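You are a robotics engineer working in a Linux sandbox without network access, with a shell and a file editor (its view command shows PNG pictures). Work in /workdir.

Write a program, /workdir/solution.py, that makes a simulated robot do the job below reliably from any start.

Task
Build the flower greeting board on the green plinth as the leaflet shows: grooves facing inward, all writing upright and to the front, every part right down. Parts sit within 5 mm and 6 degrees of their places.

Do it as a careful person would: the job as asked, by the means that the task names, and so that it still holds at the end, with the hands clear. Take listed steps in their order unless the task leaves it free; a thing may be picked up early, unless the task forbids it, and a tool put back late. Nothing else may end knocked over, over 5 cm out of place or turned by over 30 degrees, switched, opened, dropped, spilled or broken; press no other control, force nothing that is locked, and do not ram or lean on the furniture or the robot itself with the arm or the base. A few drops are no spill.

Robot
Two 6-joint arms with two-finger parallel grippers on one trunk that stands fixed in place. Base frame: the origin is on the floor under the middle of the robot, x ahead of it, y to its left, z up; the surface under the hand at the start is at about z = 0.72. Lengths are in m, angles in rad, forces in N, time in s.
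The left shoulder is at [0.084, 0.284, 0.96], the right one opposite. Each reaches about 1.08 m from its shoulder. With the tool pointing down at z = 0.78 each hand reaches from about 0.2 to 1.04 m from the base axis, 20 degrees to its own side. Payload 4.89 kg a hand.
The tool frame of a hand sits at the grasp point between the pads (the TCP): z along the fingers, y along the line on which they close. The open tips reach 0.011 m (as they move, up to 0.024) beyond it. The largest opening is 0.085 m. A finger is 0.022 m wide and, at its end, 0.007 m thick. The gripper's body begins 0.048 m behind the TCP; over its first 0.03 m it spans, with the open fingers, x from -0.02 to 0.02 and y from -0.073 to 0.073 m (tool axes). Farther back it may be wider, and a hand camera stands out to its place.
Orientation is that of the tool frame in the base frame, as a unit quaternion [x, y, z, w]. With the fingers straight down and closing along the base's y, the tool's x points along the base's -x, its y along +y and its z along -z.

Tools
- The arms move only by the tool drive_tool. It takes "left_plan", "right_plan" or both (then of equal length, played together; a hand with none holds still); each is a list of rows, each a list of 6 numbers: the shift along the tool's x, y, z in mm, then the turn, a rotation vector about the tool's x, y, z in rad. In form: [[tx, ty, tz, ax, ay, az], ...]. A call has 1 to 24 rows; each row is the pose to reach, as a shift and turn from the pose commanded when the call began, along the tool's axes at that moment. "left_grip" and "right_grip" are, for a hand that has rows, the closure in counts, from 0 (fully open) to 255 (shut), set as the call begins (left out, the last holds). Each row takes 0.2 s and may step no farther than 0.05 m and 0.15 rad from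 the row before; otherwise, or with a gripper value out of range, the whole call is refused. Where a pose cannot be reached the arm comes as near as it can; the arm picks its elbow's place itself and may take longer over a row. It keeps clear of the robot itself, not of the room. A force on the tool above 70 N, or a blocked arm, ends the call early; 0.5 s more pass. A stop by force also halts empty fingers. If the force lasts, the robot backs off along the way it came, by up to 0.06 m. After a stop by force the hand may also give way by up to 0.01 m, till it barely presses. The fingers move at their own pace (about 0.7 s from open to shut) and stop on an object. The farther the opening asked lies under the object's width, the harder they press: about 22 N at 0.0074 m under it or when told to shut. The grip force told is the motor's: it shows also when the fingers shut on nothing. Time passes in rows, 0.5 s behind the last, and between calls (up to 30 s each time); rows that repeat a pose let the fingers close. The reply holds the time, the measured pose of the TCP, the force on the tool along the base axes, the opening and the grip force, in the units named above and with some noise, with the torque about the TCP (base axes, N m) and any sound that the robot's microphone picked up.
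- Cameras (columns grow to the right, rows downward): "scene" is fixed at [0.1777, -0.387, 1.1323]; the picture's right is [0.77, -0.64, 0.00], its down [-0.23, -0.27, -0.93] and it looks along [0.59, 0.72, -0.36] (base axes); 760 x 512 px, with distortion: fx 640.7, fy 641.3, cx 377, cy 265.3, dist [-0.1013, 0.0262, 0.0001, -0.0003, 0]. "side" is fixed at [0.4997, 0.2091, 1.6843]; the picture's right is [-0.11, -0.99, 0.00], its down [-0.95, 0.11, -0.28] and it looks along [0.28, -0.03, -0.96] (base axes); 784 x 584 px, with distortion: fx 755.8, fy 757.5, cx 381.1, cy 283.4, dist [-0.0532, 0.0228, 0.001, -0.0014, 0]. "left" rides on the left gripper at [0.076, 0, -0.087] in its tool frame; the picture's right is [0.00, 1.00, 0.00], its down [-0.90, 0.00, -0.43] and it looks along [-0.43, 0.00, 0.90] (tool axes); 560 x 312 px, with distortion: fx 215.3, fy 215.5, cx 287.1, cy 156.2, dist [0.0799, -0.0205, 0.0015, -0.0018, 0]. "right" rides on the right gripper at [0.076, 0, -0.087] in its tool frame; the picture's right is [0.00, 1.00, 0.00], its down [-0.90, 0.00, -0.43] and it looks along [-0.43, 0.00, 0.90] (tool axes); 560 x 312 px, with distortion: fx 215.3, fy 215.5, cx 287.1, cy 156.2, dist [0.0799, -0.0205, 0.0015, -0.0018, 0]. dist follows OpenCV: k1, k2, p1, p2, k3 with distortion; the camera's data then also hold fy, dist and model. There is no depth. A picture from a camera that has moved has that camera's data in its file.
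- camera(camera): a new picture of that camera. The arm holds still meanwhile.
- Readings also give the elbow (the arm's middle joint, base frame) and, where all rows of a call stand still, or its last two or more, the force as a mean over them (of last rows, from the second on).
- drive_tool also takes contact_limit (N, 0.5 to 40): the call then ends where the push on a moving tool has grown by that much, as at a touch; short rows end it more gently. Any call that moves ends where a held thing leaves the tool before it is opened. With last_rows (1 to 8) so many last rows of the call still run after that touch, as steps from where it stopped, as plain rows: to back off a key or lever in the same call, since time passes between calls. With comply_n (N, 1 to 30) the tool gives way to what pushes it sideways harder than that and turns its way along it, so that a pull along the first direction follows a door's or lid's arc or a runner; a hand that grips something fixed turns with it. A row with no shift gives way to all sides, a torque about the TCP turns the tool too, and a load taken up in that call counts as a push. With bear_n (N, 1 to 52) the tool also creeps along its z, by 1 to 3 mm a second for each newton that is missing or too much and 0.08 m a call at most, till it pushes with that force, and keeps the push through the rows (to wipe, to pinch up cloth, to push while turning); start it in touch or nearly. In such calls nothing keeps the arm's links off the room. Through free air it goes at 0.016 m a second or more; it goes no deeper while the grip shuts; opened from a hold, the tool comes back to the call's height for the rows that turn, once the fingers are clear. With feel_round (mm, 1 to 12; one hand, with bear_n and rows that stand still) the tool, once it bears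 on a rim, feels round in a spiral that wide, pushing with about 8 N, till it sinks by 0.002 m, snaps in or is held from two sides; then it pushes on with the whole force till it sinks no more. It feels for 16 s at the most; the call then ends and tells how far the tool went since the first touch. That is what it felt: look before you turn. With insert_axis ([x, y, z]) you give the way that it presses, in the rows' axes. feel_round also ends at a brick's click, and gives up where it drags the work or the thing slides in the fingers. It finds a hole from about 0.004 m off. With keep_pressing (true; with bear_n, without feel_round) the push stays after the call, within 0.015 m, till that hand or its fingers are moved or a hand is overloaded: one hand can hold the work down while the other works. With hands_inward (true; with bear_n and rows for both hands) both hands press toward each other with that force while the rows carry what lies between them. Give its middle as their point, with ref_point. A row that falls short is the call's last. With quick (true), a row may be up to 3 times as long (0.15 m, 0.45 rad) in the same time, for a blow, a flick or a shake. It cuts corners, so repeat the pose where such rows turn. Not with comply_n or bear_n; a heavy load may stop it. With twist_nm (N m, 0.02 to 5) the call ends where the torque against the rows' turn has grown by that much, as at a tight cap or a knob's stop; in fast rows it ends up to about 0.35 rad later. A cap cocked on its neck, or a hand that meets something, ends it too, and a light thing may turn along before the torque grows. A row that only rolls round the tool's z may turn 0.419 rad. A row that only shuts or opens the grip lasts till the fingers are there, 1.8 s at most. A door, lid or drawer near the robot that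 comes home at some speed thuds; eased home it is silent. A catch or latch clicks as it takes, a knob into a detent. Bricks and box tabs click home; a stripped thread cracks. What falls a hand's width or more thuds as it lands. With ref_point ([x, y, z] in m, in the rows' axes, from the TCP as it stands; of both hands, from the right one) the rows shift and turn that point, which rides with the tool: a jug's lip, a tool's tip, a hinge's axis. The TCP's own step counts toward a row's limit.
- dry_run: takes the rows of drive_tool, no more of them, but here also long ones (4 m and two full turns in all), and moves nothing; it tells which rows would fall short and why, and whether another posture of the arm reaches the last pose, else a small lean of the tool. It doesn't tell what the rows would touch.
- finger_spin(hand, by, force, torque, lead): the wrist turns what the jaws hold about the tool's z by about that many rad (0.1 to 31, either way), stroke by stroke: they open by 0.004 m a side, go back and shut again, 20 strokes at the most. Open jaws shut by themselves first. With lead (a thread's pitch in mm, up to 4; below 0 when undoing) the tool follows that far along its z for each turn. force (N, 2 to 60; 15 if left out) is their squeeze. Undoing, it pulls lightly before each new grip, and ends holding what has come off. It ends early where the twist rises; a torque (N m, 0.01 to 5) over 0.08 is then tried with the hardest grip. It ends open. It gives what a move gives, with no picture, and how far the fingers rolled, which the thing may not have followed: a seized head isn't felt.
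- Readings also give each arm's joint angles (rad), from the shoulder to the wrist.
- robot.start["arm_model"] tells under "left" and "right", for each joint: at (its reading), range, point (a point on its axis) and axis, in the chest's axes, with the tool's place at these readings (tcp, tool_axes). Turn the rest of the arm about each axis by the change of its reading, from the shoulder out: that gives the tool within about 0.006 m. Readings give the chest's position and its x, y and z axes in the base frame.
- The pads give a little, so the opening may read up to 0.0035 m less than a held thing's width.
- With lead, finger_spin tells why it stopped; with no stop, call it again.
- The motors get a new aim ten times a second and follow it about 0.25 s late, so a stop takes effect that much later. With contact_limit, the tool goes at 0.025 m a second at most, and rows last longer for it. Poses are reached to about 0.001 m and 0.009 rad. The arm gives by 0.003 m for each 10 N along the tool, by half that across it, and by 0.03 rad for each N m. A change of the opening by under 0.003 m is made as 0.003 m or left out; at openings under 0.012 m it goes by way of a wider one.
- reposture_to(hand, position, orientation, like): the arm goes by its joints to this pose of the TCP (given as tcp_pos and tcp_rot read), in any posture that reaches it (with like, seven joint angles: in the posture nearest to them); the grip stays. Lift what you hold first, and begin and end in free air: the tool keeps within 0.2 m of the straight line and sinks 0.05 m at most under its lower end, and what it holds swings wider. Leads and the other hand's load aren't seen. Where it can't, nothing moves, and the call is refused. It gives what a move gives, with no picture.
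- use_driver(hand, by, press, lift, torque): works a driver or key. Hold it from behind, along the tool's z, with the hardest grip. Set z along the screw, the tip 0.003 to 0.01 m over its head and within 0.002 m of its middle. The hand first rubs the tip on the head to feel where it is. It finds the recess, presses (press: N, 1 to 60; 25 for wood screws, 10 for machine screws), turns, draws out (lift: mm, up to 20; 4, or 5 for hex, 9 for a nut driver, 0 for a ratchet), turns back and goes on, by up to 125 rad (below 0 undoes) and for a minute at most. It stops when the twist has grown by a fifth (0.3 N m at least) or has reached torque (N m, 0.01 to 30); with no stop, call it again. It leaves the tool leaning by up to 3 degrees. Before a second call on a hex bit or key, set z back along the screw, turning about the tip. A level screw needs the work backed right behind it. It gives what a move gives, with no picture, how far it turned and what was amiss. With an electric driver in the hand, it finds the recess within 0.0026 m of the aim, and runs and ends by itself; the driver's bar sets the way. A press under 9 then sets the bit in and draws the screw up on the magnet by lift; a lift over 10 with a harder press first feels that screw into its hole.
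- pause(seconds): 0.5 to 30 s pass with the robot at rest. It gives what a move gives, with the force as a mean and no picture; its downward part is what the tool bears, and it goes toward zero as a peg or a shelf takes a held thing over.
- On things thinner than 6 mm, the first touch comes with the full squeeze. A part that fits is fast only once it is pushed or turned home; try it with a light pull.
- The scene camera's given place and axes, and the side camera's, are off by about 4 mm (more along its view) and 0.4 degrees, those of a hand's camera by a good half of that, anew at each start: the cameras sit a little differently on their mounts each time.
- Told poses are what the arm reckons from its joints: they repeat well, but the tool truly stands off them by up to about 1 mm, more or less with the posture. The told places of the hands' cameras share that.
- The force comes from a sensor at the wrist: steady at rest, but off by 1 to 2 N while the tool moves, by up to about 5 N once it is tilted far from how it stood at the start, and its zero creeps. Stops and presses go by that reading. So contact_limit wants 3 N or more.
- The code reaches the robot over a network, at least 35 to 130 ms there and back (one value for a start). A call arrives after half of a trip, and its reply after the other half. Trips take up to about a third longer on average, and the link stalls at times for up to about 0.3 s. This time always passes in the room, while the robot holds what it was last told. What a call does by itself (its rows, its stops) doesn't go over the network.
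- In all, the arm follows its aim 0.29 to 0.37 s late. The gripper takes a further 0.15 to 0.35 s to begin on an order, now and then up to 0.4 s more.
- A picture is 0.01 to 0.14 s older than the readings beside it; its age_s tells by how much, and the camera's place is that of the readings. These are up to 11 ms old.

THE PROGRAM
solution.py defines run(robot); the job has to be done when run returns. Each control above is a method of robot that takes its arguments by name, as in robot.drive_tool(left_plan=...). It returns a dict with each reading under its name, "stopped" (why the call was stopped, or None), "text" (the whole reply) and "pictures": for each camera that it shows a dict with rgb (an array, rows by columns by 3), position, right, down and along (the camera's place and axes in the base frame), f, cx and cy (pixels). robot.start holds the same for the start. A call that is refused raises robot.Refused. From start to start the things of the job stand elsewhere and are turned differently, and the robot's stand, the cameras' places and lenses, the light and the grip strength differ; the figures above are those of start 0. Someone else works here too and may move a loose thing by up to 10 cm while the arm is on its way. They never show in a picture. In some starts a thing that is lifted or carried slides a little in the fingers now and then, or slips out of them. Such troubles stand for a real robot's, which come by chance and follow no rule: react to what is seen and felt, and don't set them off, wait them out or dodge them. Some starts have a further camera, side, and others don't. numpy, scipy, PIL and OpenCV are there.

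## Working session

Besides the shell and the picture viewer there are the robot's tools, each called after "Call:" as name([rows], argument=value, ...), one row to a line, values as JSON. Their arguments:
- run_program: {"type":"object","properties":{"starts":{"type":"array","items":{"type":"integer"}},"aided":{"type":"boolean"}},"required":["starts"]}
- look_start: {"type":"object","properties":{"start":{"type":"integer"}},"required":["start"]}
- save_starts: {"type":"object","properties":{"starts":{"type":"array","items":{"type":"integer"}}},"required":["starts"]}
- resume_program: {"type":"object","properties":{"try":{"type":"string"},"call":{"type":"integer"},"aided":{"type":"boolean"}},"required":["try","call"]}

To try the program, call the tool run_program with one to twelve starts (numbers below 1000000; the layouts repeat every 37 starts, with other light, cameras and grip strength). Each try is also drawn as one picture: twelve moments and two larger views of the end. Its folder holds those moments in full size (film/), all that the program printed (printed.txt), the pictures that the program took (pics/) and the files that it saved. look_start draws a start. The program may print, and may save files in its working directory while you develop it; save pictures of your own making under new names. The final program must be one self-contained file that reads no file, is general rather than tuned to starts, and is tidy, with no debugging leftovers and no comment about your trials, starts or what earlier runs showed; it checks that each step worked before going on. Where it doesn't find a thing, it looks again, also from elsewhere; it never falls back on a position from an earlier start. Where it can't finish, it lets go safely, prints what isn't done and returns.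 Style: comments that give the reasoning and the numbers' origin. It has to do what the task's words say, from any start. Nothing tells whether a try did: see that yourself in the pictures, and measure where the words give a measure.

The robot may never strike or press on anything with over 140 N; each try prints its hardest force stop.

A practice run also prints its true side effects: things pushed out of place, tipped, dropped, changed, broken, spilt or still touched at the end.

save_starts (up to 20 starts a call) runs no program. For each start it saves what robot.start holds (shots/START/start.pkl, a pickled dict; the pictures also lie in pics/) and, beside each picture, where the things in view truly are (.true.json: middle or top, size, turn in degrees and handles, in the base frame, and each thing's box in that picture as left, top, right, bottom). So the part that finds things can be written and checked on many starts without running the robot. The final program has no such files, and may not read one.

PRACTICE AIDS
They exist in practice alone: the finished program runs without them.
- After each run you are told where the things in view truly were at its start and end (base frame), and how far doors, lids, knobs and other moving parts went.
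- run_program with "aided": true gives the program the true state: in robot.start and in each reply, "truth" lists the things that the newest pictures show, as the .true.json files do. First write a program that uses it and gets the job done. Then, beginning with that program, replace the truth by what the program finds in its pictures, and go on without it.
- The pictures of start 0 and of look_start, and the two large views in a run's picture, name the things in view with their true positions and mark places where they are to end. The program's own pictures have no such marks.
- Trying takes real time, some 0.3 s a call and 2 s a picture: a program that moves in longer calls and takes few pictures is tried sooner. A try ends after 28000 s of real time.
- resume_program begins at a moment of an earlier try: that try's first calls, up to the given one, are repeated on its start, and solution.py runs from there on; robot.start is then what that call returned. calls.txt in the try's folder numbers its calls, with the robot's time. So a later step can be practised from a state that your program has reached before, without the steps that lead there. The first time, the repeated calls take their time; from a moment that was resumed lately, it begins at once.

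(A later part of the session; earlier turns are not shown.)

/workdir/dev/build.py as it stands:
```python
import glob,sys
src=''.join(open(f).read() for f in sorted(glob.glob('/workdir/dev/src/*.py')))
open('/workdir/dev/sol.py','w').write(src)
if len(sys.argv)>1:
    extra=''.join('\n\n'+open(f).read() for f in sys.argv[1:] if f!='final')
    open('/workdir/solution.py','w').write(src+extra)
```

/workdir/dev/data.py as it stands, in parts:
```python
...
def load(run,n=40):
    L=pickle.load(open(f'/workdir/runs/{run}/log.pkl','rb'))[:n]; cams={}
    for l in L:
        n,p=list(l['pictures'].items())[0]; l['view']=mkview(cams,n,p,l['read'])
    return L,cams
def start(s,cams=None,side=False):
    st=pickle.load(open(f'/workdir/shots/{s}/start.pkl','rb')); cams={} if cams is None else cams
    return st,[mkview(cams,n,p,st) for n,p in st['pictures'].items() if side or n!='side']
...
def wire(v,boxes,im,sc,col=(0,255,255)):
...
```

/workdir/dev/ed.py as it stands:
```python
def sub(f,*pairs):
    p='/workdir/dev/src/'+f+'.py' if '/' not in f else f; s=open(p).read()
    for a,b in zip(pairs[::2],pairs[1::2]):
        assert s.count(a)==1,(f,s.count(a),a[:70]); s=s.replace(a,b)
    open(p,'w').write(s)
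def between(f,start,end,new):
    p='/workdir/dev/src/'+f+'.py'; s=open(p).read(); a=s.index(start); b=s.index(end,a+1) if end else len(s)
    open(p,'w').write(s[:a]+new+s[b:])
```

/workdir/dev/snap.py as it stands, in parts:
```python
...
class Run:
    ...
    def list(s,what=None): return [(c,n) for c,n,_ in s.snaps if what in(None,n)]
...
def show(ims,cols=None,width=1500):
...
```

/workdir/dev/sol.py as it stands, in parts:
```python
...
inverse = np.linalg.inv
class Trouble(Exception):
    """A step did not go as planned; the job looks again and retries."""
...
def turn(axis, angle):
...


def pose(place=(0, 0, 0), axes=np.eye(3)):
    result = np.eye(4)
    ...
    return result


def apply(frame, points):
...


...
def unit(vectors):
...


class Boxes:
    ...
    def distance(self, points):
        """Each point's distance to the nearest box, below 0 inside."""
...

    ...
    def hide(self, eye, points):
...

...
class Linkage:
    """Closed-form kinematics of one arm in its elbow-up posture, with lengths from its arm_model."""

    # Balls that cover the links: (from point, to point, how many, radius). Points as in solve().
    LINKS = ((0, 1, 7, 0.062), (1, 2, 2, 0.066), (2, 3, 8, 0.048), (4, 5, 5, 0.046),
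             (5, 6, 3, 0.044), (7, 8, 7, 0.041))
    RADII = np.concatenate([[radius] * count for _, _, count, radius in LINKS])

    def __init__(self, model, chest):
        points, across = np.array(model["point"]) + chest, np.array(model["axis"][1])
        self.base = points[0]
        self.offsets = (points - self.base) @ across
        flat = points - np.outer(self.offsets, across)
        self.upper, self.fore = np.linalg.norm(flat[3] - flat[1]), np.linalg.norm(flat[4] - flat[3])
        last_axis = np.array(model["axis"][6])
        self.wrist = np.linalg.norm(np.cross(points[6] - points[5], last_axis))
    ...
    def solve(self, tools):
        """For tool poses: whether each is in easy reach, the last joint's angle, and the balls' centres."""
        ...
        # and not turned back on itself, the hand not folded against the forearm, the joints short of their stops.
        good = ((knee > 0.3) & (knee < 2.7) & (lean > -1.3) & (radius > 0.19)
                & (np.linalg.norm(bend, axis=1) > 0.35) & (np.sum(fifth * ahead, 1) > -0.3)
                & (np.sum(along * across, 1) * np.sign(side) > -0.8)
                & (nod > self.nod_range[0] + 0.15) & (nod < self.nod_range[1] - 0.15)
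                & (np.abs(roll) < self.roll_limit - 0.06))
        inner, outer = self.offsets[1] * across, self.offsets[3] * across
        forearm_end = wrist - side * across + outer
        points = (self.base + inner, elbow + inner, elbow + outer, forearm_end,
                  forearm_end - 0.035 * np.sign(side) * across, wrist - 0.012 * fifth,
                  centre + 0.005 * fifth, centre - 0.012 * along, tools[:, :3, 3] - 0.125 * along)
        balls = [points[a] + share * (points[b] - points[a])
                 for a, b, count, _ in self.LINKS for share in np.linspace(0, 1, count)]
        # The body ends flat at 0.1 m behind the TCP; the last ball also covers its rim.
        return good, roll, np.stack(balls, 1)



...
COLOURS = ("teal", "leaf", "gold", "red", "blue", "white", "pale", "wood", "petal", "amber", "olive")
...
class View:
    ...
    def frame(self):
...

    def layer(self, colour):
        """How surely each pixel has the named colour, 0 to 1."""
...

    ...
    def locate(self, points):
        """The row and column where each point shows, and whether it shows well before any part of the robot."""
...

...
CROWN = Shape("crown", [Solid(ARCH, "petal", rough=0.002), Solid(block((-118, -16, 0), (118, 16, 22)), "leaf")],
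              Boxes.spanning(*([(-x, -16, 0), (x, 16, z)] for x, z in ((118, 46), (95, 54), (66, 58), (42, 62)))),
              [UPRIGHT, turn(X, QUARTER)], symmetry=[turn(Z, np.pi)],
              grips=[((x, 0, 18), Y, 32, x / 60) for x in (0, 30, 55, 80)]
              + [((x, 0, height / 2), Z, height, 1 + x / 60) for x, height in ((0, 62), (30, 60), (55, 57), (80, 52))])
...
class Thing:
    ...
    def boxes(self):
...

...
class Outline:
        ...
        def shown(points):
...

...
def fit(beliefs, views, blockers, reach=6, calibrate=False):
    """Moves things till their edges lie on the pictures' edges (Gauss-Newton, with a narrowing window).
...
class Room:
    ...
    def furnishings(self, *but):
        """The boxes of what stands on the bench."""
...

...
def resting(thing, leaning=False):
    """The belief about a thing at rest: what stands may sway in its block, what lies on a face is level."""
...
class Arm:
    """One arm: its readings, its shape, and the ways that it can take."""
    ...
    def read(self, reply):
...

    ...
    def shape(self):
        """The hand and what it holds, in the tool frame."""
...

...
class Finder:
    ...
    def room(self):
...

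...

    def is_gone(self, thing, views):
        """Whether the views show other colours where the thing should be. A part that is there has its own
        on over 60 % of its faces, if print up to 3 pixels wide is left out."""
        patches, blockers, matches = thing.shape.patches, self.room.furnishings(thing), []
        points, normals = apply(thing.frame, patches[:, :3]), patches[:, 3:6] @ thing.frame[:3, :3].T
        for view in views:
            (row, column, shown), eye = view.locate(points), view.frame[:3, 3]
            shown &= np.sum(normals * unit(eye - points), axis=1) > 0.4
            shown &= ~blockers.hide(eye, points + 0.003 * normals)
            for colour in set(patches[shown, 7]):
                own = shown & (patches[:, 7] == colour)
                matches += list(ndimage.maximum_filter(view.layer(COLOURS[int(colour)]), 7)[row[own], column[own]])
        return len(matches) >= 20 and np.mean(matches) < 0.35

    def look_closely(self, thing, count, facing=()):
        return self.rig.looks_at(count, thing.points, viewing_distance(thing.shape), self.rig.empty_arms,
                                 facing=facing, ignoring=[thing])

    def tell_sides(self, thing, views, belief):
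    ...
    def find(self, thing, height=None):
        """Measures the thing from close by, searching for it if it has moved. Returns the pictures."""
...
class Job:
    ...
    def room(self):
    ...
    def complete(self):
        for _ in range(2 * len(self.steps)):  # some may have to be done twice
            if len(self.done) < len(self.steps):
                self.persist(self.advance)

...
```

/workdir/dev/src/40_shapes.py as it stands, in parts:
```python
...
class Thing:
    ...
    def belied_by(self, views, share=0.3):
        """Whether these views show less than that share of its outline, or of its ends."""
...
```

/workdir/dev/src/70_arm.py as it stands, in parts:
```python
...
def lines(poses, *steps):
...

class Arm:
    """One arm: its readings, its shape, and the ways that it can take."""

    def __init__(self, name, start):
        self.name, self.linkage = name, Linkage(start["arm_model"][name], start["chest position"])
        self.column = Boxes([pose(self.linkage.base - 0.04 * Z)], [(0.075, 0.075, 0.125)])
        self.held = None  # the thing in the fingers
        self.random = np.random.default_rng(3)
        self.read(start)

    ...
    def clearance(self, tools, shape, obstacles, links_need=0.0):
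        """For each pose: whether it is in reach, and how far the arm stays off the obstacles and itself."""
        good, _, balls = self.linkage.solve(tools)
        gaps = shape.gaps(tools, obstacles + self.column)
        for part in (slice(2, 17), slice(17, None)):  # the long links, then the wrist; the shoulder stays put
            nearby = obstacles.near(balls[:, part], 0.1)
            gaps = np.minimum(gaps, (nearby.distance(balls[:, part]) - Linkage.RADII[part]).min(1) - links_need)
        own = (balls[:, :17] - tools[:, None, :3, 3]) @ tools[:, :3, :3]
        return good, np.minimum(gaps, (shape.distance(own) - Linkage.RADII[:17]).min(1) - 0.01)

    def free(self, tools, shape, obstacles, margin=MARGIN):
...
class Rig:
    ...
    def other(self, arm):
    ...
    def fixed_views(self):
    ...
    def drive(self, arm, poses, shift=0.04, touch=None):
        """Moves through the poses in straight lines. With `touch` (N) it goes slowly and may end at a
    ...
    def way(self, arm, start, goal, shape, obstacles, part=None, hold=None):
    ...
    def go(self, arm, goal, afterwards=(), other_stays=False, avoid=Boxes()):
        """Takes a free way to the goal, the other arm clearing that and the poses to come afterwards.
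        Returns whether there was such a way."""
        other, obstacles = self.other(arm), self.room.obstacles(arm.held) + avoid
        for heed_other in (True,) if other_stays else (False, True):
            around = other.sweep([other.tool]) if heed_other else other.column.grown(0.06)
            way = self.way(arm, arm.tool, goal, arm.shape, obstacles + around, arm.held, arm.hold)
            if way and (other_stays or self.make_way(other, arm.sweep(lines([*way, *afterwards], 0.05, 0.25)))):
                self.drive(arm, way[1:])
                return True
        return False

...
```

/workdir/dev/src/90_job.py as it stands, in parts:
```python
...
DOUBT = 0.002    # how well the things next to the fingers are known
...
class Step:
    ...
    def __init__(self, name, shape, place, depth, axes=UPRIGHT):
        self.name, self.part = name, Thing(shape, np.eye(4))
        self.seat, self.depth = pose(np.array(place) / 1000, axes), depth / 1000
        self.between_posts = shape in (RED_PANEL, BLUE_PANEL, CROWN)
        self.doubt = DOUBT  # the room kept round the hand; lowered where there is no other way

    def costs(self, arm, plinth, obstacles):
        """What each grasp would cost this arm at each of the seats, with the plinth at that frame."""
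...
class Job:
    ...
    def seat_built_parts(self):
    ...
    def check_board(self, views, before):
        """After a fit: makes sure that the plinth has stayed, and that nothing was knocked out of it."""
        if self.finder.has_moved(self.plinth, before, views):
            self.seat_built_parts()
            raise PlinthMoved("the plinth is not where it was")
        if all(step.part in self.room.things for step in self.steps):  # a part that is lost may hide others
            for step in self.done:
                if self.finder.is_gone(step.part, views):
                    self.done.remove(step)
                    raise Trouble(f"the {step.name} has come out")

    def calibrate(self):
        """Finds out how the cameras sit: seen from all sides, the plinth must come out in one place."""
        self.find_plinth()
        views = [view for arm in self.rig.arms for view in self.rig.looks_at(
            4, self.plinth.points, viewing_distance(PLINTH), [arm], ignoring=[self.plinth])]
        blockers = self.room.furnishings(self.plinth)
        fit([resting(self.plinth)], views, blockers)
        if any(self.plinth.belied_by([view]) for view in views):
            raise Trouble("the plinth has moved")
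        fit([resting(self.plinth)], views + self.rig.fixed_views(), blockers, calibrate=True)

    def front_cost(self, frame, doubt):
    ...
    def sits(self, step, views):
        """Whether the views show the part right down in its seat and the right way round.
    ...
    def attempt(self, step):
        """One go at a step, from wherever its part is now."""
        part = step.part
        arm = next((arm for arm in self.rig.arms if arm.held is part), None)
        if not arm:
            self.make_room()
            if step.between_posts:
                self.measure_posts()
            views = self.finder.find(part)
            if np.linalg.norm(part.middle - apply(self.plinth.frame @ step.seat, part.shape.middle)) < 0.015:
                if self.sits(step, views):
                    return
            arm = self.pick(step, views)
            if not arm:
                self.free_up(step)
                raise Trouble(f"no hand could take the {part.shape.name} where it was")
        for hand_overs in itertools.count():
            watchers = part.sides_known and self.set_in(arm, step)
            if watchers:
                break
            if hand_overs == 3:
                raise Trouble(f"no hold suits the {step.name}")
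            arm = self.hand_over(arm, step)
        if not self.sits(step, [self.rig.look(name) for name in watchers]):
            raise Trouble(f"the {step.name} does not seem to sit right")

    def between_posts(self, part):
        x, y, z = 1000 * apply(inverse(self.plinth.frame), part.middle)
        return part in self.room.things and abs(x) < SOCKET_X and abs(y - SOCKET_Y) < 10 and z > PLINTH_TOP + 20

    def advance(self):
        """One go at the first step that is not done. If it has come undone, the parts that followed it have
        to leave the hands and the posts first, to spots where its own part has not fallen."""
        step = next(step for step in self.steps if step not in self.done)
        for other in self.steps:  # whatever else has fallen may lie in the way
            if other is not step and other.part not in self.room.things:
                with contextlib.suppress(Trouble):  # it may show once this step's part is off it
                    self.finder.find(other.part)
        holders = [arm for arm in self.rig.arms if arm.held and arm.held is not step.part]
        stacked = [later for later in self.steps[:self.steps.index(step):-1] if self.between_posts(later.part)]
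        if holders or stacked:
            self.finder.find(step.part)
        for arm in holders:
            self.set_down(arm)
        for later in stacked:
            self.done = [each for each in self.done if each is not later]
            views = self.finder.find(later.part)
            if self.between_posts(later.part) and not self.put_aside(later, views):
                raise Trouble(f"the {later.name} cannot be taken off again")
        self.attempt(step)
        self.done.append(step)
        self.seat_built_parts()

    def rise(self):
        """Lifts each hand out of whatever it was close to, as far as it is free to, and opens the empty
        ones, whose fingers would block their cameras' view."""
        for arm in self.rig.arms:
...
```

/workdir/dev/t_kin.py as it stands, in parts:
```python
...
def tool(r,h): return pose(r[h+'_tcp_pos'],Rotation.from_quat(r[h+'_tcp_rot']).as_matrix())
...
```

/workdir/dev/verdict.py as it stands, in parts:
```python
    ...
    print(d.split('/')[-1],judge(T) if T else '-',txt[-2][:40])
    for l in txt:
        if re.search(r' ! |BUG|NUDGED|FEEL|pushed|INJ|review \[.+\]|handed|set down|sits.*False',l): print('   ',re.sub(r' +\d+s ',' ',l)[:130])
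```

```bash
cd /workdir/dev; export PYTHONPATH=.:$PYTHONPATH; cat > t_x.py <<'E'
from snap import *
import re
for d in sorted(glob.glob('/workdir/runs/*/calls.pkl')):
    try: C=pickle.load(open(d,'rb'))
    except Exception: continue
    for i,(k,l) in enumerate(C):
        m=re.search(r'.*(leant|on something outside).*',l.get('text',''))
        if m: print(d.split('/')[-2],i,m.group(0)[:110],l['right_tcp_pos'] if 'right_plan' in k else l['left_tcp_pos'])
print(S.CROWN.size,S.CROWN.boxes.highest, S.CROWN.corners[:,2].max())
R=Run('043_start220')
print([t for t in R.L[-1]['truth'] if 'crown' in t['name']])
print(R.start['arm_model']['right'])
E
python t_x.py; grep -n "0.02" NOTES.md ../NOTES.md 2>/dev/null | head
```

```text
017_start3 264 the right forearm leant on something, up to 75 N [0.73, 0.2979, 0.7846]
017_start3 266 the right forearm leant on something, up to 7 N [0.6504, 0.1816, 0.7888]
017_start3 267 the right forearm leant on something, up to 36 N [0.6518, 0.1797, 0.7699]
017_start3 268 the right forearm leant on something, up to 27 N [0.6518, 0.1799, 0.7707]
017_start3 269 the right forearm leant on something, up to 22 N [0.641, 0.1382, 0.7908]
035_start149 169 the right forearm leant on something, up to 51 N [0.7828, 0.0365, 0.7827]
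035_start149 170 the right forearm leant on something, up to 57 N [0.7828, 0.0363, 0.7845]
035_start149 171 the right forearm leant on something, up to 57 N [0.7373, 0.038, 0.7972]
041_start160 320 the right forearm leant on something, up to 18 N [0.7132, 0.2948, 0.7789]
041_start160 321 the right forearm leant on something, up to 25 N [0.7129, 0.2942, 0.7794]
041_start160 322 the right forearm leant on something, up to 25 N [0.6658, 0.2917, 0.7939]
043_start220 605 the right forearm leant on something, up to 77 N [0.7409, -0.3649, 0.7698]
[0.24 0.03 0.06] 0.062 0.06
[{'name': 'pink flower crown', 'centre': [0.573, -0.519, 0.914], 'size': [0.236, 0.032, 0.062], 'yaw': -130.0, 'tilt': 0, 'foot_top_z': [0.883, 0.945]}]
{'at': [-1.54339, 0.06493, 0.0, 1.83818, 1.90433, 1.57045, -1.54305], 'range': [[-2.96706, 2.96706], [-1.65806, 1.95477], [0.0, 0.0], [0.03491, 2.86234], [-1.15192, 4.76475], [-2.96706, 2.96706], [-3.05433, 3.05433]], 'point': [[0.06, -0.42, 0.0], [0.1979, -0.4162, 0.0], [0.1979, -0.4162, 0.0], [0.0678, -0.4474, 0.4241], [0.0779, -0.8178, 0.2962], [0.2049, -0.8143, 0.2962], [0.2077, -0.9144, 0.1964]], 'axis': [[0.0, 0.0, 1.0], [0.9996, 0.0275, 0.0], [0.0, 0.0, 0.0], [0.9996, 0.0275, 0.0], [-0.9996, -0.0275, 0.0], [-0.0275, 0.9996, -0.0014], [0.0005, -0.0014, -1.0]], 'slides': [False, False, False, False, False, False, False], 'tcp': [0.2077, -0.9146, 0.0543], 'tool_axes': [[-1.0, 0.0003, -0.0005], [0.0003, 1.0, -0.0014], [0.0005, -0.0014, -1.0]]}
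```

```bash
cd /workdir/dev; export PYTHONPATH=.:$PYTHONPATH; cat > t_lean.py <<'E'
from snap import *
import re,sys
def calls(R):
    C=pickle.load(open(R.dir+'/calls.pkl','rb')); pics={l['call'] for l in R.L}; n=0
    for k,r in C:
        n+=1
        while n in pics: n+=1
        yield n,k,r
for name in sys.argv[1:]:
    R=Run(name); low={}
    job=None; at=-1
    for n,k,r in calls(R):
        sn=[(c,w) for c,w in R.list() if c<=n and w in('attempt','pick','nudge','set_in','check_board','close_on')]
        if not sn: continue
        if sn[-1]!=at:
            at=sn[-1]
            try: job,_=R.at(*at)
            except Exception as e: job=None
        if job is None: continue
        a=job.rig.arms['right_plan' in k]; held=a.held; a.held=None; a.read(r)
        b=a.linkage.solve(a.tool[None])[2][0]
        things=[t for t in job.room.things if t is not held]
        D=np.array([t.boxes.distance(b)-S.Linkage.RADII for t in things]+[job.room.top.distance(b)-S.Linkage.RADII,job.room.walls.distance(b)-S.Linkage.RADII])
        names=[t.shape.name for t in things]+['top','walls']; a.held=held
        lean='leant' in r['text']
        for lo,hi in ((9,17),(17,22),(22,25)):
            i,j=np.unravel_index(D[:,lo:hi].argmin(),D[:,lo:hi].shape); g=D[i,lo+j]
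            if lean and g<.05: print(name,n,'LEAN ball',lo+j,names[i],'%.0f'%(g*1e3),b[lo+j].round(3),re.search(r'up to \d+ N',r['text']).group(0))
            elif g<low.get(lo,(9,))[0]: low[lo]=(round(g,3),n,lo+j,names[i])
    print(name,'closest without contact',low)
E
python t_lean.py 035_start149 041_start160 043_start220 043_start208 041_start158 041_start159 041_start161 2>&1 | cut -c1-220
```

```text
035_start149 326 LEAN ball 16 top 20 [ 0.59 -0.09  0.79] up to 51 N
035_start149 326 LEAN ball 18 top 21 [ 0.58 -0.09  0.79] up to 51 N
035_start149 327 LEAN ball 16 top 20 [ 0.59 -0.09  0.79] up to 57 N
035_start149 327 LEAN ball 18 top 20 [ 0.58 -0.09  0.78] up to 57 N
035_start149 328 LEAN ball 17 top 43 [ 0.57 -0.12  0.8 ] up to 57 N
035_start149 closest without contact {9: (np.float64(0.027), 325, np.int64(16), 'top'), 17: (np.float64(0.023), 325, np.int64(17), 'name card'), 22: (np.float64(0.04), 313, np.int64(24), 'crown')}
041_start160 541 LEAN ball 16 top 16 [0.55 0.16 0.78] up to 18 N
041_start160 541 LEAN ball 18 top 15 [0.55 0.17 0.78] up to 18 N
041_start160 542 LEAN ball 16 top 16 [0.55 0.16 0.78] up to 25 N
041_start160 542 LEAN ball 18 top 15 [0.55 0.16 0.78] up to 25 N
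041_start160 543 LEAN ball 16 top 42 [0.51 0.16 0.8 ] up to 25 N
041_start160 543 LEAN ball 17 top 35 [0.54 0.14 0.8 ] up to 25 N
041_start160 closest without contact {9: (np.float64(0.026), 540, np.int64(16), 'top'), 17: (np.float64(0.026), 540, np.int64(18), 'top'), 22: (np.float64(0.027), 529, np.int64(24), 'crown')}
043_start220 1077 LEAN ball 16 crown 24 [ 0.63 -0.47  1.01] up to 77 N
043_start220 1077 LEAN ball 17 crown 24 [ 0.63 -0.5   1.01] up to 77 N
043_start220 closest without contact {9: (np.float64(0.004), 1090, np.int64(16), 'crown'), 17: (np.float64(0.005), 1090, np.int64(18), 'crown'), 22: (np.float64(0.028), 914, np.int64(24), 'walls')}
043_start208 closest without contact {9: (np.float64(0.059), 412, np.int64(16), 'walls'), 17: (np.float64(0.026), 412, np.int64(17), 'walls'), 22: (np.float64(0.029), 422, np.int64(24), 'leaflet')}
041_start158 closest without contact {9: (np.float64(0.043), 616, np.int64(16), 'post'), 17: (np.float64(0.021), 227, np.int64(17), 'walls'), 22: (np.float64(0.041), 349, np.int64(23), 'post')}
041_start159 closest without contact {9: (np.float64(0.058), 236, np.int64(16), 'walls'), 17: (np.float64(0.026), 236, np.int64(17), 'walls'), 22: (np.float64(0.071), 337, np.int64(24), 'crown')}
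041_start161 closest without contact {9: (np.float64(0.038), 97, np.int64(16), 'post'), 17: (np.float64(0.016), 444, np.int64(17), 'walls'), 22: (np.float64(0.05), 97, np.int64(22), 'post')}
```

```bash
cd /workdir/dev; export PYTHONPATH=.:$PYTHONPATH; cat > t_x.py <<'E'
import sys; sys.argv=sys.argv[:1]
from t_lean import *
for name,ns in (('043_start220',(1076,1077,1088,1089,1090,1091)),('041_start160',(540,541,542)),('035_start149',(325,326,327))):
    R=Run(name); a=S.Arm('right',R.start)
    for n,k,r in calls(R):
        if n in ns:
            a.read(r); b=a.linkage.solve(a.tool[None])[2][0]
            F=S.pose((.573,-.519,.945),S.turn(S.Z,np.radians(50))) if '220' in name else S.pose((0,0,.72))
            print(name,n,'leant' in r['text'],'b16',S.apply(S.inverse(F),b[16])*1e3,'dir',S.unit(b[16]-b[9])@F[:3,:3],'b17',S.apply(S.inverse(F),b[17])*1e3,'b21',S.apply(S.inverse(F),b[21])*1e3,'elb err',(b[9]-r['right_elbow'])*1e3)
E
python t_x.py
```

```text
043_start220 1076 False b16 [ 76.33 -10.47  69.03] dir [ 0.42 -0.61 -0.67] b17 [ 47.51 -30.32  69.03] b21 [174.09  71.42  69.45] elb err [ 0.69  0.24 -0.11]
043_start220 1077 True b16 [ 78.84 -12.39  67.23] dir [ 0.42 -0.61 -0.67] b17 [ 50.05 -32.29  67.23] b21 [176.45  69.67  67.34] elb err [ 0.18  0.38 -0.41]
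043_start220 1088 False b16 [ 60.82 -32.29 101.3 ] dir [ 0.42 -0.67 -0.61] b17 [ 31.16 -50.88 101.3 ] b21 [162.02  45.28 101.87] elb err [ 0.37 -0.5  -0.16]
043_start220 1089 False b16 [ 62.88 -31.86  69.71] dir [ 0.4  -0.64 -0.66] b17 [ 33.28 -50.54  69.71] b21 [163.82  46.06  70.32] elb err [-0.18  0.32  0.21]
043_start220 1090 False b16 [ 62.68 -31.49  46.18] dir [ 0.39 -0.61 -0.69] b17 [ 33.09 -50.17  46.18] b21 [163.62  46.44  46.8 ] elb err [ 0.11 -0.38  0.35]
043_start220 1091 False b16 [131.45 -47.38  48.88] dir [ 0.47 -0.63 -0.61] b17 [103.41 -68.33  48.88] b21 [225.98  38.21  49.51] elb err [-0.32 -0.29  0.4 ]
041_start160 540 False b16 [552.68 162.27  74.12] dir [ 0.56  0.65 -0.5 ] b17 [579.19 139.42  74.12] b21 [452.45 240.56  63.81] elb err [ 0.45 -0.41  0.2 ]
041_start160 541 True b16 [552.29 162.5   63.8 ] dir [ 0.56  0.65 -0.51] b17 [578.82 139.66  63.8 ] b21 [452.05 240.76  53.46] elb err [-0.37  0.19  0.99]
041_start160 542 True b16 [552.07 160.84  63.65] dir [ 0.56  0.65 -0.51] b17 [578.56 137.97  63.65] b21 [451.95 239.26  53.28] elb err [-0.05  0.18  1.05]
035_start149 325 False b16 [587.48 -89.6   73.55] dir [ 0.49  0.3  -0.82] b17 [ 605.73 -119.47   73.55] b21 [516.76  15.99  62.79] elb err [-0.49  0.53 -0.22]
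035_start149 326 True b16 [587.69 -89.44  67.27] dir [ 0.49  0.3  -0.82] b17 [ 605.94 -119.31   67.27] b21 [516.91  16.11  56.55] elb err [-0.84 -0.44  0.58]
035_start149 327 True b16 [587.66 -89.4   67.11] dir [ 0.49  0.3  -0.82] b17 [ 605.91 -119.26   67.11] b21 [516.95  16.2   56.34] elb err [-0.92 -0.39  1.25]
```

```bash
cd /workdir/dev; export PYTHONPATH=.:$PYTHONPATH; cat > t_cal.py <<'E'
from snap import *
R=Run('043_start220')
ims=[]
for lo,hi in ((40,59),(65,84),(91,110),(117,135),(142,163)):
  for reach in (6,10):
    job,_=R.at(60,'calibrate')
    idx=[i for i,v in enumerate(R.views) if v[1]>=0 and lo<R.L[v[1]]['call']<=hi and v[0] in S.HANDS]
    def mk(i):
        v=object.__new__(LazyView); v.src=i; v.__dict__['_mk']=(R,job.rig.cameras); v.camera=job.rig.cameras[R.views[i][0]]; return v
    views=[mk(i) for i in idx]; [v.rgb for v in views]
    S.fit([S.resting(job.plinth)],views,job.room.furnishings(job.plinth),calibrate=True,reach=reach)
    print(lo,reach,[('%d/%d %d/%d'%job.plinth.shown[v.name],) for v in views],job.rig.cameras['left'].error*1e3)
    if lo==40 and reach==6:
        v=views[1]; ims=[wire(v,job.plinth.boxes,cv2.resize(f(v),None,fx=3,fy=3,interpolation=0),3)[:500,1000:] for f in (bgr,classim)]
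show(ims)
E
python t_cal.py
```

```text
40 6 [('121/122 48/49',), ('76/102 1/21',), ('113/114 28/30',), ('74/102 1/22',), ('107/107 31/31',), ('96/101 6/20',), ('102/106 21/22',), ('98/100 18/23',)] [ 0.91  4.08  3.   -4.43  0.05  1.94]
40 10 [('121/122 48/49',), ('76/102 1/21',), ('113/114 29/30',), ('74/101 1/21',), ('107/107 31/31',), ('96/101 6/20',), ('102/106 21/22',), ('98/100 18/23',)] [ 0.92  4.09  2.99 -4.42  0.05  1.95]
65 6 [('115/116 33/33',), ('113/114 28/30',), ('76/103 1/22',), ('112/114 29/30',), ('116/119 38/39',), ('81/81 6/6',), ('102/104 28/28',), ('98/99 22/22',)] [ 0.82  4.14  2.67 -4.67 -0.2   2.53]
65 10 [('116/116 33/33',), ('113/114 28/30',), ('76/103 1/22',), ('112/114 29/30',), ('116/119 38/39',), ('80/80 6/6',), ('102/104 28/28',), ('98/99 22/22',)] [ 0.84  4.13  2.66 -4.69 -0.22  2.49]
91 6 [('118/122 46/49',), ('79/103 1/22',), ('112/114 28/30',), ('75/102 1/22',), ('112/112 44/44',), ('80/81 6/6',), ('102/105 19/21',), ('97/102 8/21',)] [ 0.83  4.33  3.05 -3.82 -0.48  1.56]
91 10 [('118/122 45/49',), ('79/103 1/22',), ('112/114 28/30',), ('75/102 1/22',), ('112/112 44/44',), ('80/81 6/6',), ('102/105 19/21',), ('98/102 8/21',)] [ 0.84  4.33  3.04 -3.81 -0.53  1.57]
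117 6 [('110/115 32/32',), ('119/122 48/49',), ('80/103 0/22',), ('113/114 28/30',), ('111/113 36/38',), ('86/89 6/10',), ('116/116 34/34',), ('94/94 18/18',)] [ 0.65  4.16  2.77 -4.78  0.11  1.92]
117 10 [('110/115 32/32',), ('119/122 48/49',), ('80/103 1/22',), ('113/114 29/30',), ('111/113 36/38',), ('86/89 6/10',), ('116/116 34/34',), ('94/94 18/18',)] [ 0.66  4.18  2.76 -4.73  0.07  1.92]
142 6 [('121/122 47/48',), ('80/102 1/21',), ('113/114 29/30',), ('80/103 2/22',), ('117/119 38/40',), ('122/122 6/6',), ('102/104 28/29',), ('99/101 21/21',)] [ 1.43  3.96  2.63 -5.44 -1.49  2.28]
142 10 [('121/122 47/48',), ('80/102 2/22',), ('113/114 29/30',), ('80/103 2/22',), ('117/119 38/40',), ('122/122 6/6',), ('102/104 28/29',), ('99/101 21/21',)] [ 1.44  3.94  2.63 -5.49 -1.5   2.3 ]
```

View /workdir/v.png

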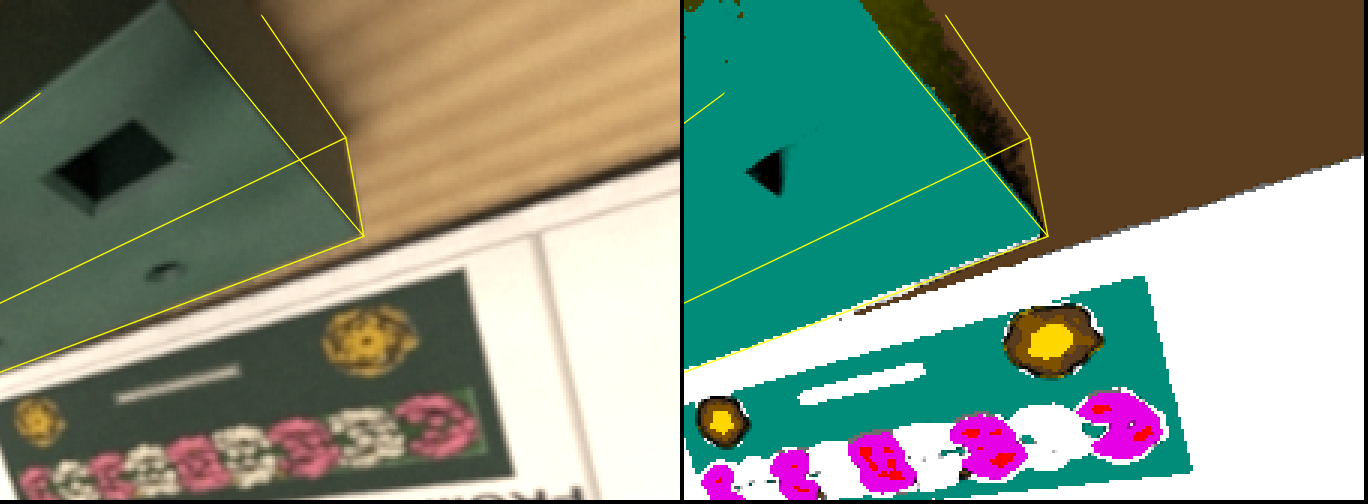

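```bash
cd /workdir/dev; export PYTHONPATH=.:$PYTHONPATH; grep -n "def patches" -B2 -A10 src/40_shapes.py | head -40; grep -n "17\b" src/70_arm.py src/80_grasp.py src/60_room.py src/90_job.py | head; python - <<'E'
from ed import *
sub('20_arm_shape',
'''    LINKS = ((0, 1, 7, 0.062), (1, 2, 2, 0.066), (2, 3, 8, 0.048), (4, 5, 5, 0.046),
             (5, 6, 3, 0.044), (7, 8, 7, 0.041))
    RADII = np.concatenate([[radius] * count for _, _, count, radius in LINKS])
''','''    LINKS = ((0, 1, 7, 0.062), (1, 2, 2, 0.066), (2, 3, 10, 0.048), (4, 5, 5, 0.046),
             (5, 6, 3, 0.044), (7, 8, 7, 0.041))
    RADII = np.concatenate([[radius] * count for _, _, count, radius in LINKS])
    SHOULDER, LONG = 2, 19  # so many balls make up the shoulder, and all from there to the forearm's end
''',
'''        points = (self.base + inner, elbow + inner, elbow + outer, forearm_end,
''','''        overhang = 0.032 * unit(forearm_end - elbow - outer)  # it ends flat, 53 mm beyond the joint
        points = (self.base + inner, elbow + inner, elbow + outer, forearm_end + overhang,
''')
sub('70_arm',
'''        for part in (slice(2, 17), slice(17, None)):  # the long links, then the wrist; the shoulder stays put
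''','''        for part in (slice(Linkage.SHOULDER, Linkage.LONG), slice(Linkage.LONG, None)):  # the shoulder stays put
''',
'''        own = (balls[:, :17] - tools[:, None, :3, 3]) @ tools[:, :3, :3]
        return good, np.minimum(gaps, (shape.distance(own) - Linkage.RADII[:17]).min(1) - 0.01)
''','''        return good, np.minimum(gaps, hand_to_links(tools, shape, balls[:, :Linkage.LONG]) - 0.01)
''',
'''class Arm:
''','''def hand_to_links(tools, shape, balls):
    """How far the hand stays, at each pose, from these first balls of an arm."""
    own = (balls - tools[:, None, :3, 3]) @ tools[:, :3, :3]
    return (shape.distance(own) - Linkage.RADII[:balls.shape[1]]).min(1)


class Arm:
''',
'''                self.drive(arm, way[1:])
                return True
''','''                shoulder = other.linkage.solve(other.tool[None])[2][:, :Linkage.SHOULDER]  # it only swings round
                if heed_other or hand_to_links(lines(way), arm.shape, shoulder).min() > 0.025:
                    self.drive(arm, way[1:])
                    return True
''')
sub('90_job',
'''        if any(self.plinth.belied_by([view]) for view in views):
            raise Trouble("the plinth has moved")
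        fit([resting(self.plinth)], views + self.rig.fixed_views(), blockers, calibrate=True)
''','''        sound = [view for view in views if not self.plinth.belied_by([view])]
        if len(sound) < 0.7 * len(views):  # a few may fail where a face mirrors the bench
            raise Trouble("the plinth has moved")
        fit([resting(self.plinth)], sound + self.rig.fixed_views(), blockers, calibrate=True)
''',
'''                if self.finder.is_gone(step.part, views):
                    self.done.remove(step)
                    raise Trouble(f"the {step.name} has come out")
''','''                if step.false_alarms < 2 and self.finder.is_gone(step.part, views):
                    self.done.remove(step)
                    raise Trouble(f"the {step.name} seems to have come out")
''',
'''        self.doubt = DOUBT  # the room kept round the hand; lowered where there is no other way
''','''        self.doubt = DOUBT  # the room kept round the hand; lowered where there is no other way
        self.false_alarms = 0  # how often its part was missed in passing, though it was in its seat
''',
'''            if np.linalg.norm(part.middle - apply(self.plinth.frame @ step.seat, part.shape.middle)) < 0.015:
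                if self.sits(step, views):
                    return
''','''            if self.off_seat(step) < 0.015 and self.sits(step, views):
                step.false_alarms += 1
                return
''',
'''    def between_posts(self, part):
''','''    def off_seat(self, step):
        return np.linalg.norm(step.part.middle - apply(self.plinth.frame @ step.seat, step.part.shape.middle))

    def between_posts(self, part):
''',
'''        if holders or stacked:
            self.finder.find(step.part)
''','''        if holders or stacked:
            self.finder.find(step.part)
            if self.off_seat(step) < 0.01:  # it sat right before, so it has not come out after all
                step.false_alarms += 1
                return self.tick_off(step)
''',
'''        self.attempt(step)
        self.done.append(step)
        self.seat_built_parts()
''','''        self.attempt(step)
        self.tick_off(step)

    def tick_off(self, step):
        self.done.append(step)
        self.seat_built_parts()
''')
between('85_find','    def is_gone(','    def look_closely(','''    def is_gone(self, thing, views):
        """Whether all views that show enough of the thing's place show other colours there. A part that is there
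        has its own on over 60 % of its faces, if print up to 3 pixels wide is left out. White tells nothing:
        in shade it takes on the colour of the bench."""
        patches, blockers, shares = thing.shape.patches, self.room.furnishings(thing), []
        patches = patches[~np.isin(patches[:, 7], [COLOURS.index("white"), COLOURS.index("pale")])]
        points, normals = apply(thing.frame, patches[:, :3]), patches[:, 3:6] @ thing.frame[:3, :3].T
        for view in views:
            (row, column, shown), eye, matches = view.locate(points), view.frame[:3, 3], []
            shown &= np.sum(normals * unit(eye - points), axis=1) > 0.4
            shown &= ~blockers.hide(eye, points + 0.003 * normals)
            for colour in set(patches[shown, 7]):
                own = shown & (patches[:, 7] == colour)
                matches += list(ndimage.maximum_filter(view.layer(COLOURS[int(colour)]), 7)[row[own], column[own]])
            shares += [(np.mean(matches), len(matches))] if len(matches) >= 8 else []
        return sum(count for _, count in shares) >= 20 and max(shares)[0] < 0.35

''')
E
cat ed.py
```

```text
31-        return enter < np.minimum(np.where(out > out_eye, share, 1).min(1), 1)
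32-
33:    def patches(self, count, random):
34-        """Points spread over the faces, as rows: place, normal, area, colour."""
35-        corners = self.hull.points[self.hull.simplices]
36-        areas = np.linalg.norm(np.cross(corners[:, 1] - corners[:, 0], corners[:, 2] - corners[:, 0]), axis=1) / 2
37-        faces = np.searchsorted(np.cumsum(areas) / areas.sum(), (np.arange(count) + 0.5) / count)
38-        places = np.einsum("nk,nki->ni", random.dirichlet((1, 1, 1), count), corners[faces])
39-        return np.c_[places, self.normals[faces], np.full(count, areas.sum() / count), self.colours[faces]]
40-
41-    def edges(self):
42-        """Points some 4 mm apart on the edges, as rows: place, the piece of edge that each stands for, both
43-        faces' normals, the roughness, both faces' colours, and a further colour that may show there."""
src/70_arm.py:79:        for part in (slice(2, 17), slice(17, None)):  # the long links, then the wrist; the shoulder stays put
src/70_arm.py:82:        own = (balls[:, :17] - tools[:, None, :3, 3]) @ tools[:, :3, :3]
src/70_arm.py:83:        return good, np.minimum(gaps, (shape.distance(own) - Linkage.RADII[:17]).min(1) - 0.01)
def sub(f,*pairs):
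    p='/workdir/dev/src/'+f+'.py' if '/' not in f else f; s=open(p).read()
    for a,b in zip(pairs[::2],pairs[1::2]):
        assert s.count(a)==1,(f,s.count(a),a[:70]); s=s.replace(a,b)
    open(p,'w').write(s)
def between(f,start,end,new):
    p='/workdir/dev/src/'+f+'.py'; s=open(p).read(); a=s.index(start); b=s.index(end,a+1) if end else len(s)
    open(p,'w').write(s[:a]+new+s[b:])
```

```bash
cd /workdir/dev; export PYTHONPATH=.:$PYTHONPATH; python - <<'E'
from ed import *
sub('40_shapes','np.full(count, areas.sum() / count)','np.full(count, areas.sum()) / count')
sub('90_job','for _ in range(2 * len(self.steps)):  # some may have to be done twice','for _ in range(3 * len(self.steps)):  # some may have to be done again')
E
python build.py; python - <<'E'
import numpy as np, warnings
warnings.simplefilter('error'); print(np.full(0,3.)/0)
E
cat t_sim.py | head -70; cat t_cross.py | head -40
```

```text
[]
"""t_sim.py plain STARTS | drop SEED N : the job's logic with perfect sight, on a kinematic robot"""
from t_plan import *
import types,io,contextlib
def stub(job):
    rig=job.rig; log=job.log=[]; no=lambda *a,**k:None
    S.fit=no; job.gauge=job.check_board=job.fit_with_board=job.measure_posts=job.find_plinth=no; job.sits=lambda st,v:np.linalg.norm(st.part.middle-S.apply(job.plinth.frame@st.seat,st.part.shape.middle))<.005
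    job.finder.find=lambda t,**k:[]; job.finder.has_moved=lambda *a:False
    def tell(t,v,b): t.sides_known=True
    job.finder.tell_sides=tell
    def look(name):
        arm=[a for a in rig.arms if a.name==name]
        return types.SimpleNamespace(frame=arm[0].tool@S.pose(S.CAMERA_PLACE) if arm else np.eye(4))
    rig.look=look
    def close_on(arm,part,grasp,width):
        tool=part.frame@grasp; rig.drive(arm,[S.drawn_back(tool),tool],.02); rig.grip(arm,width); arm.held=part
        log.append('%s%d/%d'%(arm.name[0],np.degrees(np.arccos(-tool[2,2].clip(-1,1))),width*1e3))
    job.close_on=close_on
    la=rig.look_at
    def look_at(*a,**k):
        r=la(*a,**k)
        if r is None: log.append('blind')
        return r
    rig.look_at=look_at
    ng=job.nudge
    def nudge(part): f=part.frame; ng(part); log.append('NUDGE%s'%((part.frame-f)[:2,3]*1e3).round())
    job.nudge=nudge
    sd=job.set_down
    def set_down(arm,*a):
        log.append('SETDOWN')
        if not a or not len(a[0].frames): raise RuntimeError
        part=arm.held; sd(arm,*a); part.frame=S.shifted(part.frame,.01*S.Z)
    job.set_down=set_down
def do(job,st):
    t0=time.process_time(); f=io.StringIO()
    try:
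        with contextlib.redirect_stdout(f): job.persist(job.attempt,st,tries=4)
        ok=True
    except (S.Trouble,RuntimeError) as t: ok=False
    for a in job.rig.arms: a.held=None
    job.done.append(st); job.seat_built_parts()
    r='>'.join(job.log)+('' if ok else ' FAIL')+(' {%s}'%set(l.split(';')[0] for l in f.getvalue().splitlines()) if f.getvalue() else ''); job.log.clear()
    t=time.process_time()-t0
    return r+('(%.0fs)'%t if t>25 else '')
if __name__=='__main__' and sys.argv[1]=='plain':
  for s in map(int,sys.argv[2:]):
    job=setup(s); stub(job); p=job.plinth.frame; out=[]
    for st in job.steps:
        if st.part in job.room.things: out.append(do(job,st))
        else: job.room.things.append(st.part); job.done.append(st); job.seat_built_parts(); out.append('-')
    if job.plinth.frame is not p: out.append('PUSHED%s'%(S.difference(p,job.plinth.frame)[[1,5]]*[1e3,57.3]).round())
    print(s,' '.join(out),flush=True)
if __name__=='__main__' and sys.argv[1]=='drop':
  seed=int(sys.argv[2])
  for n in eval(sys.argv[3]):
    rng=np.random.default_rng(seed+n); s=int(rng.integers(37)); k=int(rng.choice(eval(sys.argv[4]) if len(sys.argv)>4 else range(8)))
    with contextlib.redirect_stdout(io.StringIO()): job=setup(s)
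    job.room.clutter=S.Boxes.spanning([(765,120,0),(950,250,100)]).at(job.room.bench)
    st=job.steps[k]; part=st.part; stub(job)
    if part not in job.room.things: continue
    if s in(23,29,35): job.make_room(); job.log.clear()
    job.leeway=0; job.make_room=lambda:None
    for d in job.steps[:k]:
        job.done.append(d)
        if d.part not in job.room.things: job.room.things.append(d.part)
    job.seat_built_parts()
    a,b=part.middle,(job.plinth.frame@st.seat)[:3,3]; others=job.room.furnishings(part)+job.room.clutter; sh=part.shape
    for _ in range(2000):
        R=S.turn(S.Z,rng.uniform(-np.pi,np.pi) if sh in(S.POST,S.POSY,S.CARD) else np.arctan2(*part.frame[1::-1,0])+rng.normal(0,.3)+np.pi*rng.integers(2))@sh.rests[rng.integers(2 if sh is S.POSY else 1,min(len(sh.rests),3) if sh is not S.POSY else len(sh.rests))]
        p=a+(b-a)*rng.random()**2+rng.normal(0,.04,3); f=S.pose(p-R@sh.middle,R); f[2,3]=.72-(sh.corners@R[2]).min()
        if sh.boxes.gaps(f[None],others)[0]>0 and S.apply(S.inverse(job.room.bench),p)[:2].min()>.02: break
"""t_cross.py "range(..)" : the job's logic on made-up layouts: things of one layout, the stand of another, plinth at random"""
from t_sim import *
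def made(n):
    rng=np.random.default_rng(5000+n)
    with contextlib.redirect_stdout(io.StringIO()):
        b=int(rng.integers(37)); job=setup(b)
        while 1:
            a=int(rng.integers(37)); src=setup(a)
            if all(st.part in src.room.things for st in src.steps): break
    B=job.room.bench; M=B@S.inverse(src.room.bench); room=job.room
    room.things=[]; room.stands={}
    for t in src.room.things[:2]: room.things.append(S.Thing(S.LEAFLET,M@t.frame))
    for t,u in zip([job.plinth]+[s.part for s in job.steps],[src.plinth]+[s.part for s in src.steps]):
        t.frame=M@u.frame; t.sides_known=True; room.things.append(t); room.note_stand(t)
    rev=rng.random()<.15
    for _ in range(500):
        f=B@S.pose((rng.uniform(.27,.4),rng.uniform(.2,.265),0),S.turn(S.Z,np.pi*rev+np.radians(np.clip(rng.normal(0,8),-17,17))))
        if S.PLINTH.boxes.gaps(f[None],room.furnishings(job.plinth))[0]>.004: job.plinth.frame=f; break
    q=S.inverse(B)@job.plinth.frame
    return job,'%d a%d b%d bench(%d %d %d) pl(%d %d %d)'%(n,a,b,B[0,3]*1e3,B[1,3]*1e3,np.degrees(np.arctan2(B[1,0],B[0,0])),q[0,3]*1e3,q[1,3]*1e3,np.degrees(np.arctan2(q[1,0],q[0,0])))
if __name__=='__main__':
  for n in eval(sys.argv[1]):
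    job,name=made(n); stub(job); p=job.plinth.frame; out=[do(job,st) for st in job.steps]
    if job.plinth.frame is not p: out.append('PUSHED%s'%(S.difference(p,job.plinth.frame)[[1,5]]*[1e3,57.3]).round())
    print(name,' '.join(out),flush=True)
```

```bash
cd /workdir/dev; export PYTHONPATH=.:$PYTHONPATH OMP_NUM_THREADS=1; (timeout 570 python t_sim.py plain 23 29 35 32 0 2 4 6 8 10 12 14 16 18 20 22 24 26 28 30 34 36 > s1.txt 2>&1 &) ; timeout 570 python t_sim.py plain 1 3 5 7 9 11 13 15 17 19 21 25 27 31 33 > s2.txt 2>&1; sleep 5; cat s1.txt s2.txt | cut -c1-170
```

```text
23 r7/18 r0/18 r7/5 r0/5 r0/32 r30/34 r22/34 r7/64>l91/3>r47/64
29 l7/18 l0/18 l7/5 l7/5 l0/32 l29/34 l22/34 l22/64 PUSHED[ 35. -20.]
35 r0/18 r0/18 r7/5 r0/5 r0/32 r30/34 r22/34 r7/64>l91/3>r72/64 PUSHED[35. -6.]
32 r0/18 r0/18 r7/5 r0/5 r0/32 r22/34>blind r22/34 r18/64>l92/3>r52/64>blind
0 l0/18 l0/18 l7/5 l0/5 l0/32 l22/34 r22/34 r22/64
2 l0/18 l0/18 l7/5 l7/5 l0/32 l22/34 r22/34 r22/64
4 l0/18 l7/18 l7/5 l0/5 l0/32 l30/34 l22/34 l26/64
6 l0/18 l0/18 l22/5 l7/5 l0/32 l22/34 l22/34 l26/64
8 l0/18 l0/18 l7/5 l7/5 l0/32 r22/34 l22/34 r22/64
10 r14/18 r0/18 r22/5 r14/5 r0/32 r30/34 r22/34 r26/64
12 l0/18 l0/18 l7/5 l0/5 l0/32 r30/34 l22/34 r22/64
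14 l0/18 r0/18 l7/5 l7/5 l0/32 r29/34 r22/34 r22/64
1 l0/18 l7/18 l7/5 l7/5 l0/32 r22/34 r22/34 r22/64
3 l0/18 l0/18 l7/5 l7/5 l0/32 r22/34 r22/34 r22/64
5 l0/18 r15/18 l7/5 l7/5 l0/32 r22/34 r22/34 r22/64
7 l0/18 l0/18 l7/5 l7/5 l0/32 l22/34 r22/34 r22/64
9 r7/18 r0/18 r22/5 r14/5 r0/32 l37/34 l22/34 l26/64
11 l0/18 l7/18 l7/5 l7/5 l0/32 r22/34 r22/34 r22/64
13 l7/18 r0/18 l7/5 l7/5 l0/32 l22/34 r22/34 r22/64
15 l7/18 l0/18 l7/5 l0/5 l0/32 l37/34 l22/34 l26/64
17 l7/18 l0/18 l7/5 l7/5 l0/32 r22/34 l30/34 r22/64
19 l0/18 r0/18 l7/5 l7/5 l0/32 r22/34 l22/34 r22/64
21 l0/18 l0/18 l7/5 l0/5 l0/32 r22/34 l22/34 r22/64
25 l0/18 r7/18 l7/5 l7/5 l0/32 l22/34 r22/34 r22/64
27 l0/18 l0/18 l7/5 l7/5 l0/32 r22/34 l22/34 r22/64
```

```bash
cd /workdir/dev; export PYTHONPATH=.:$PYTHONPATH; python - <<'E'
from ed import *
sub('/workdir/dev/verdict.py',"    for l in txt:\n","    try:\n        for i,(k,r) in enumerate(pickle.load(open(d+'/calls.pkl','rb'))):\n            m=re.search(r'.*(leant|out of reach).*',r.get('text',''))\n            if m: print('    CONTACT',i,m.group(0)[:150])\n    except Exception as e: print(e)\n    for l in txt:\n")
E
python build.py spy.py x_debug.py
```

```text
(no output)
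```

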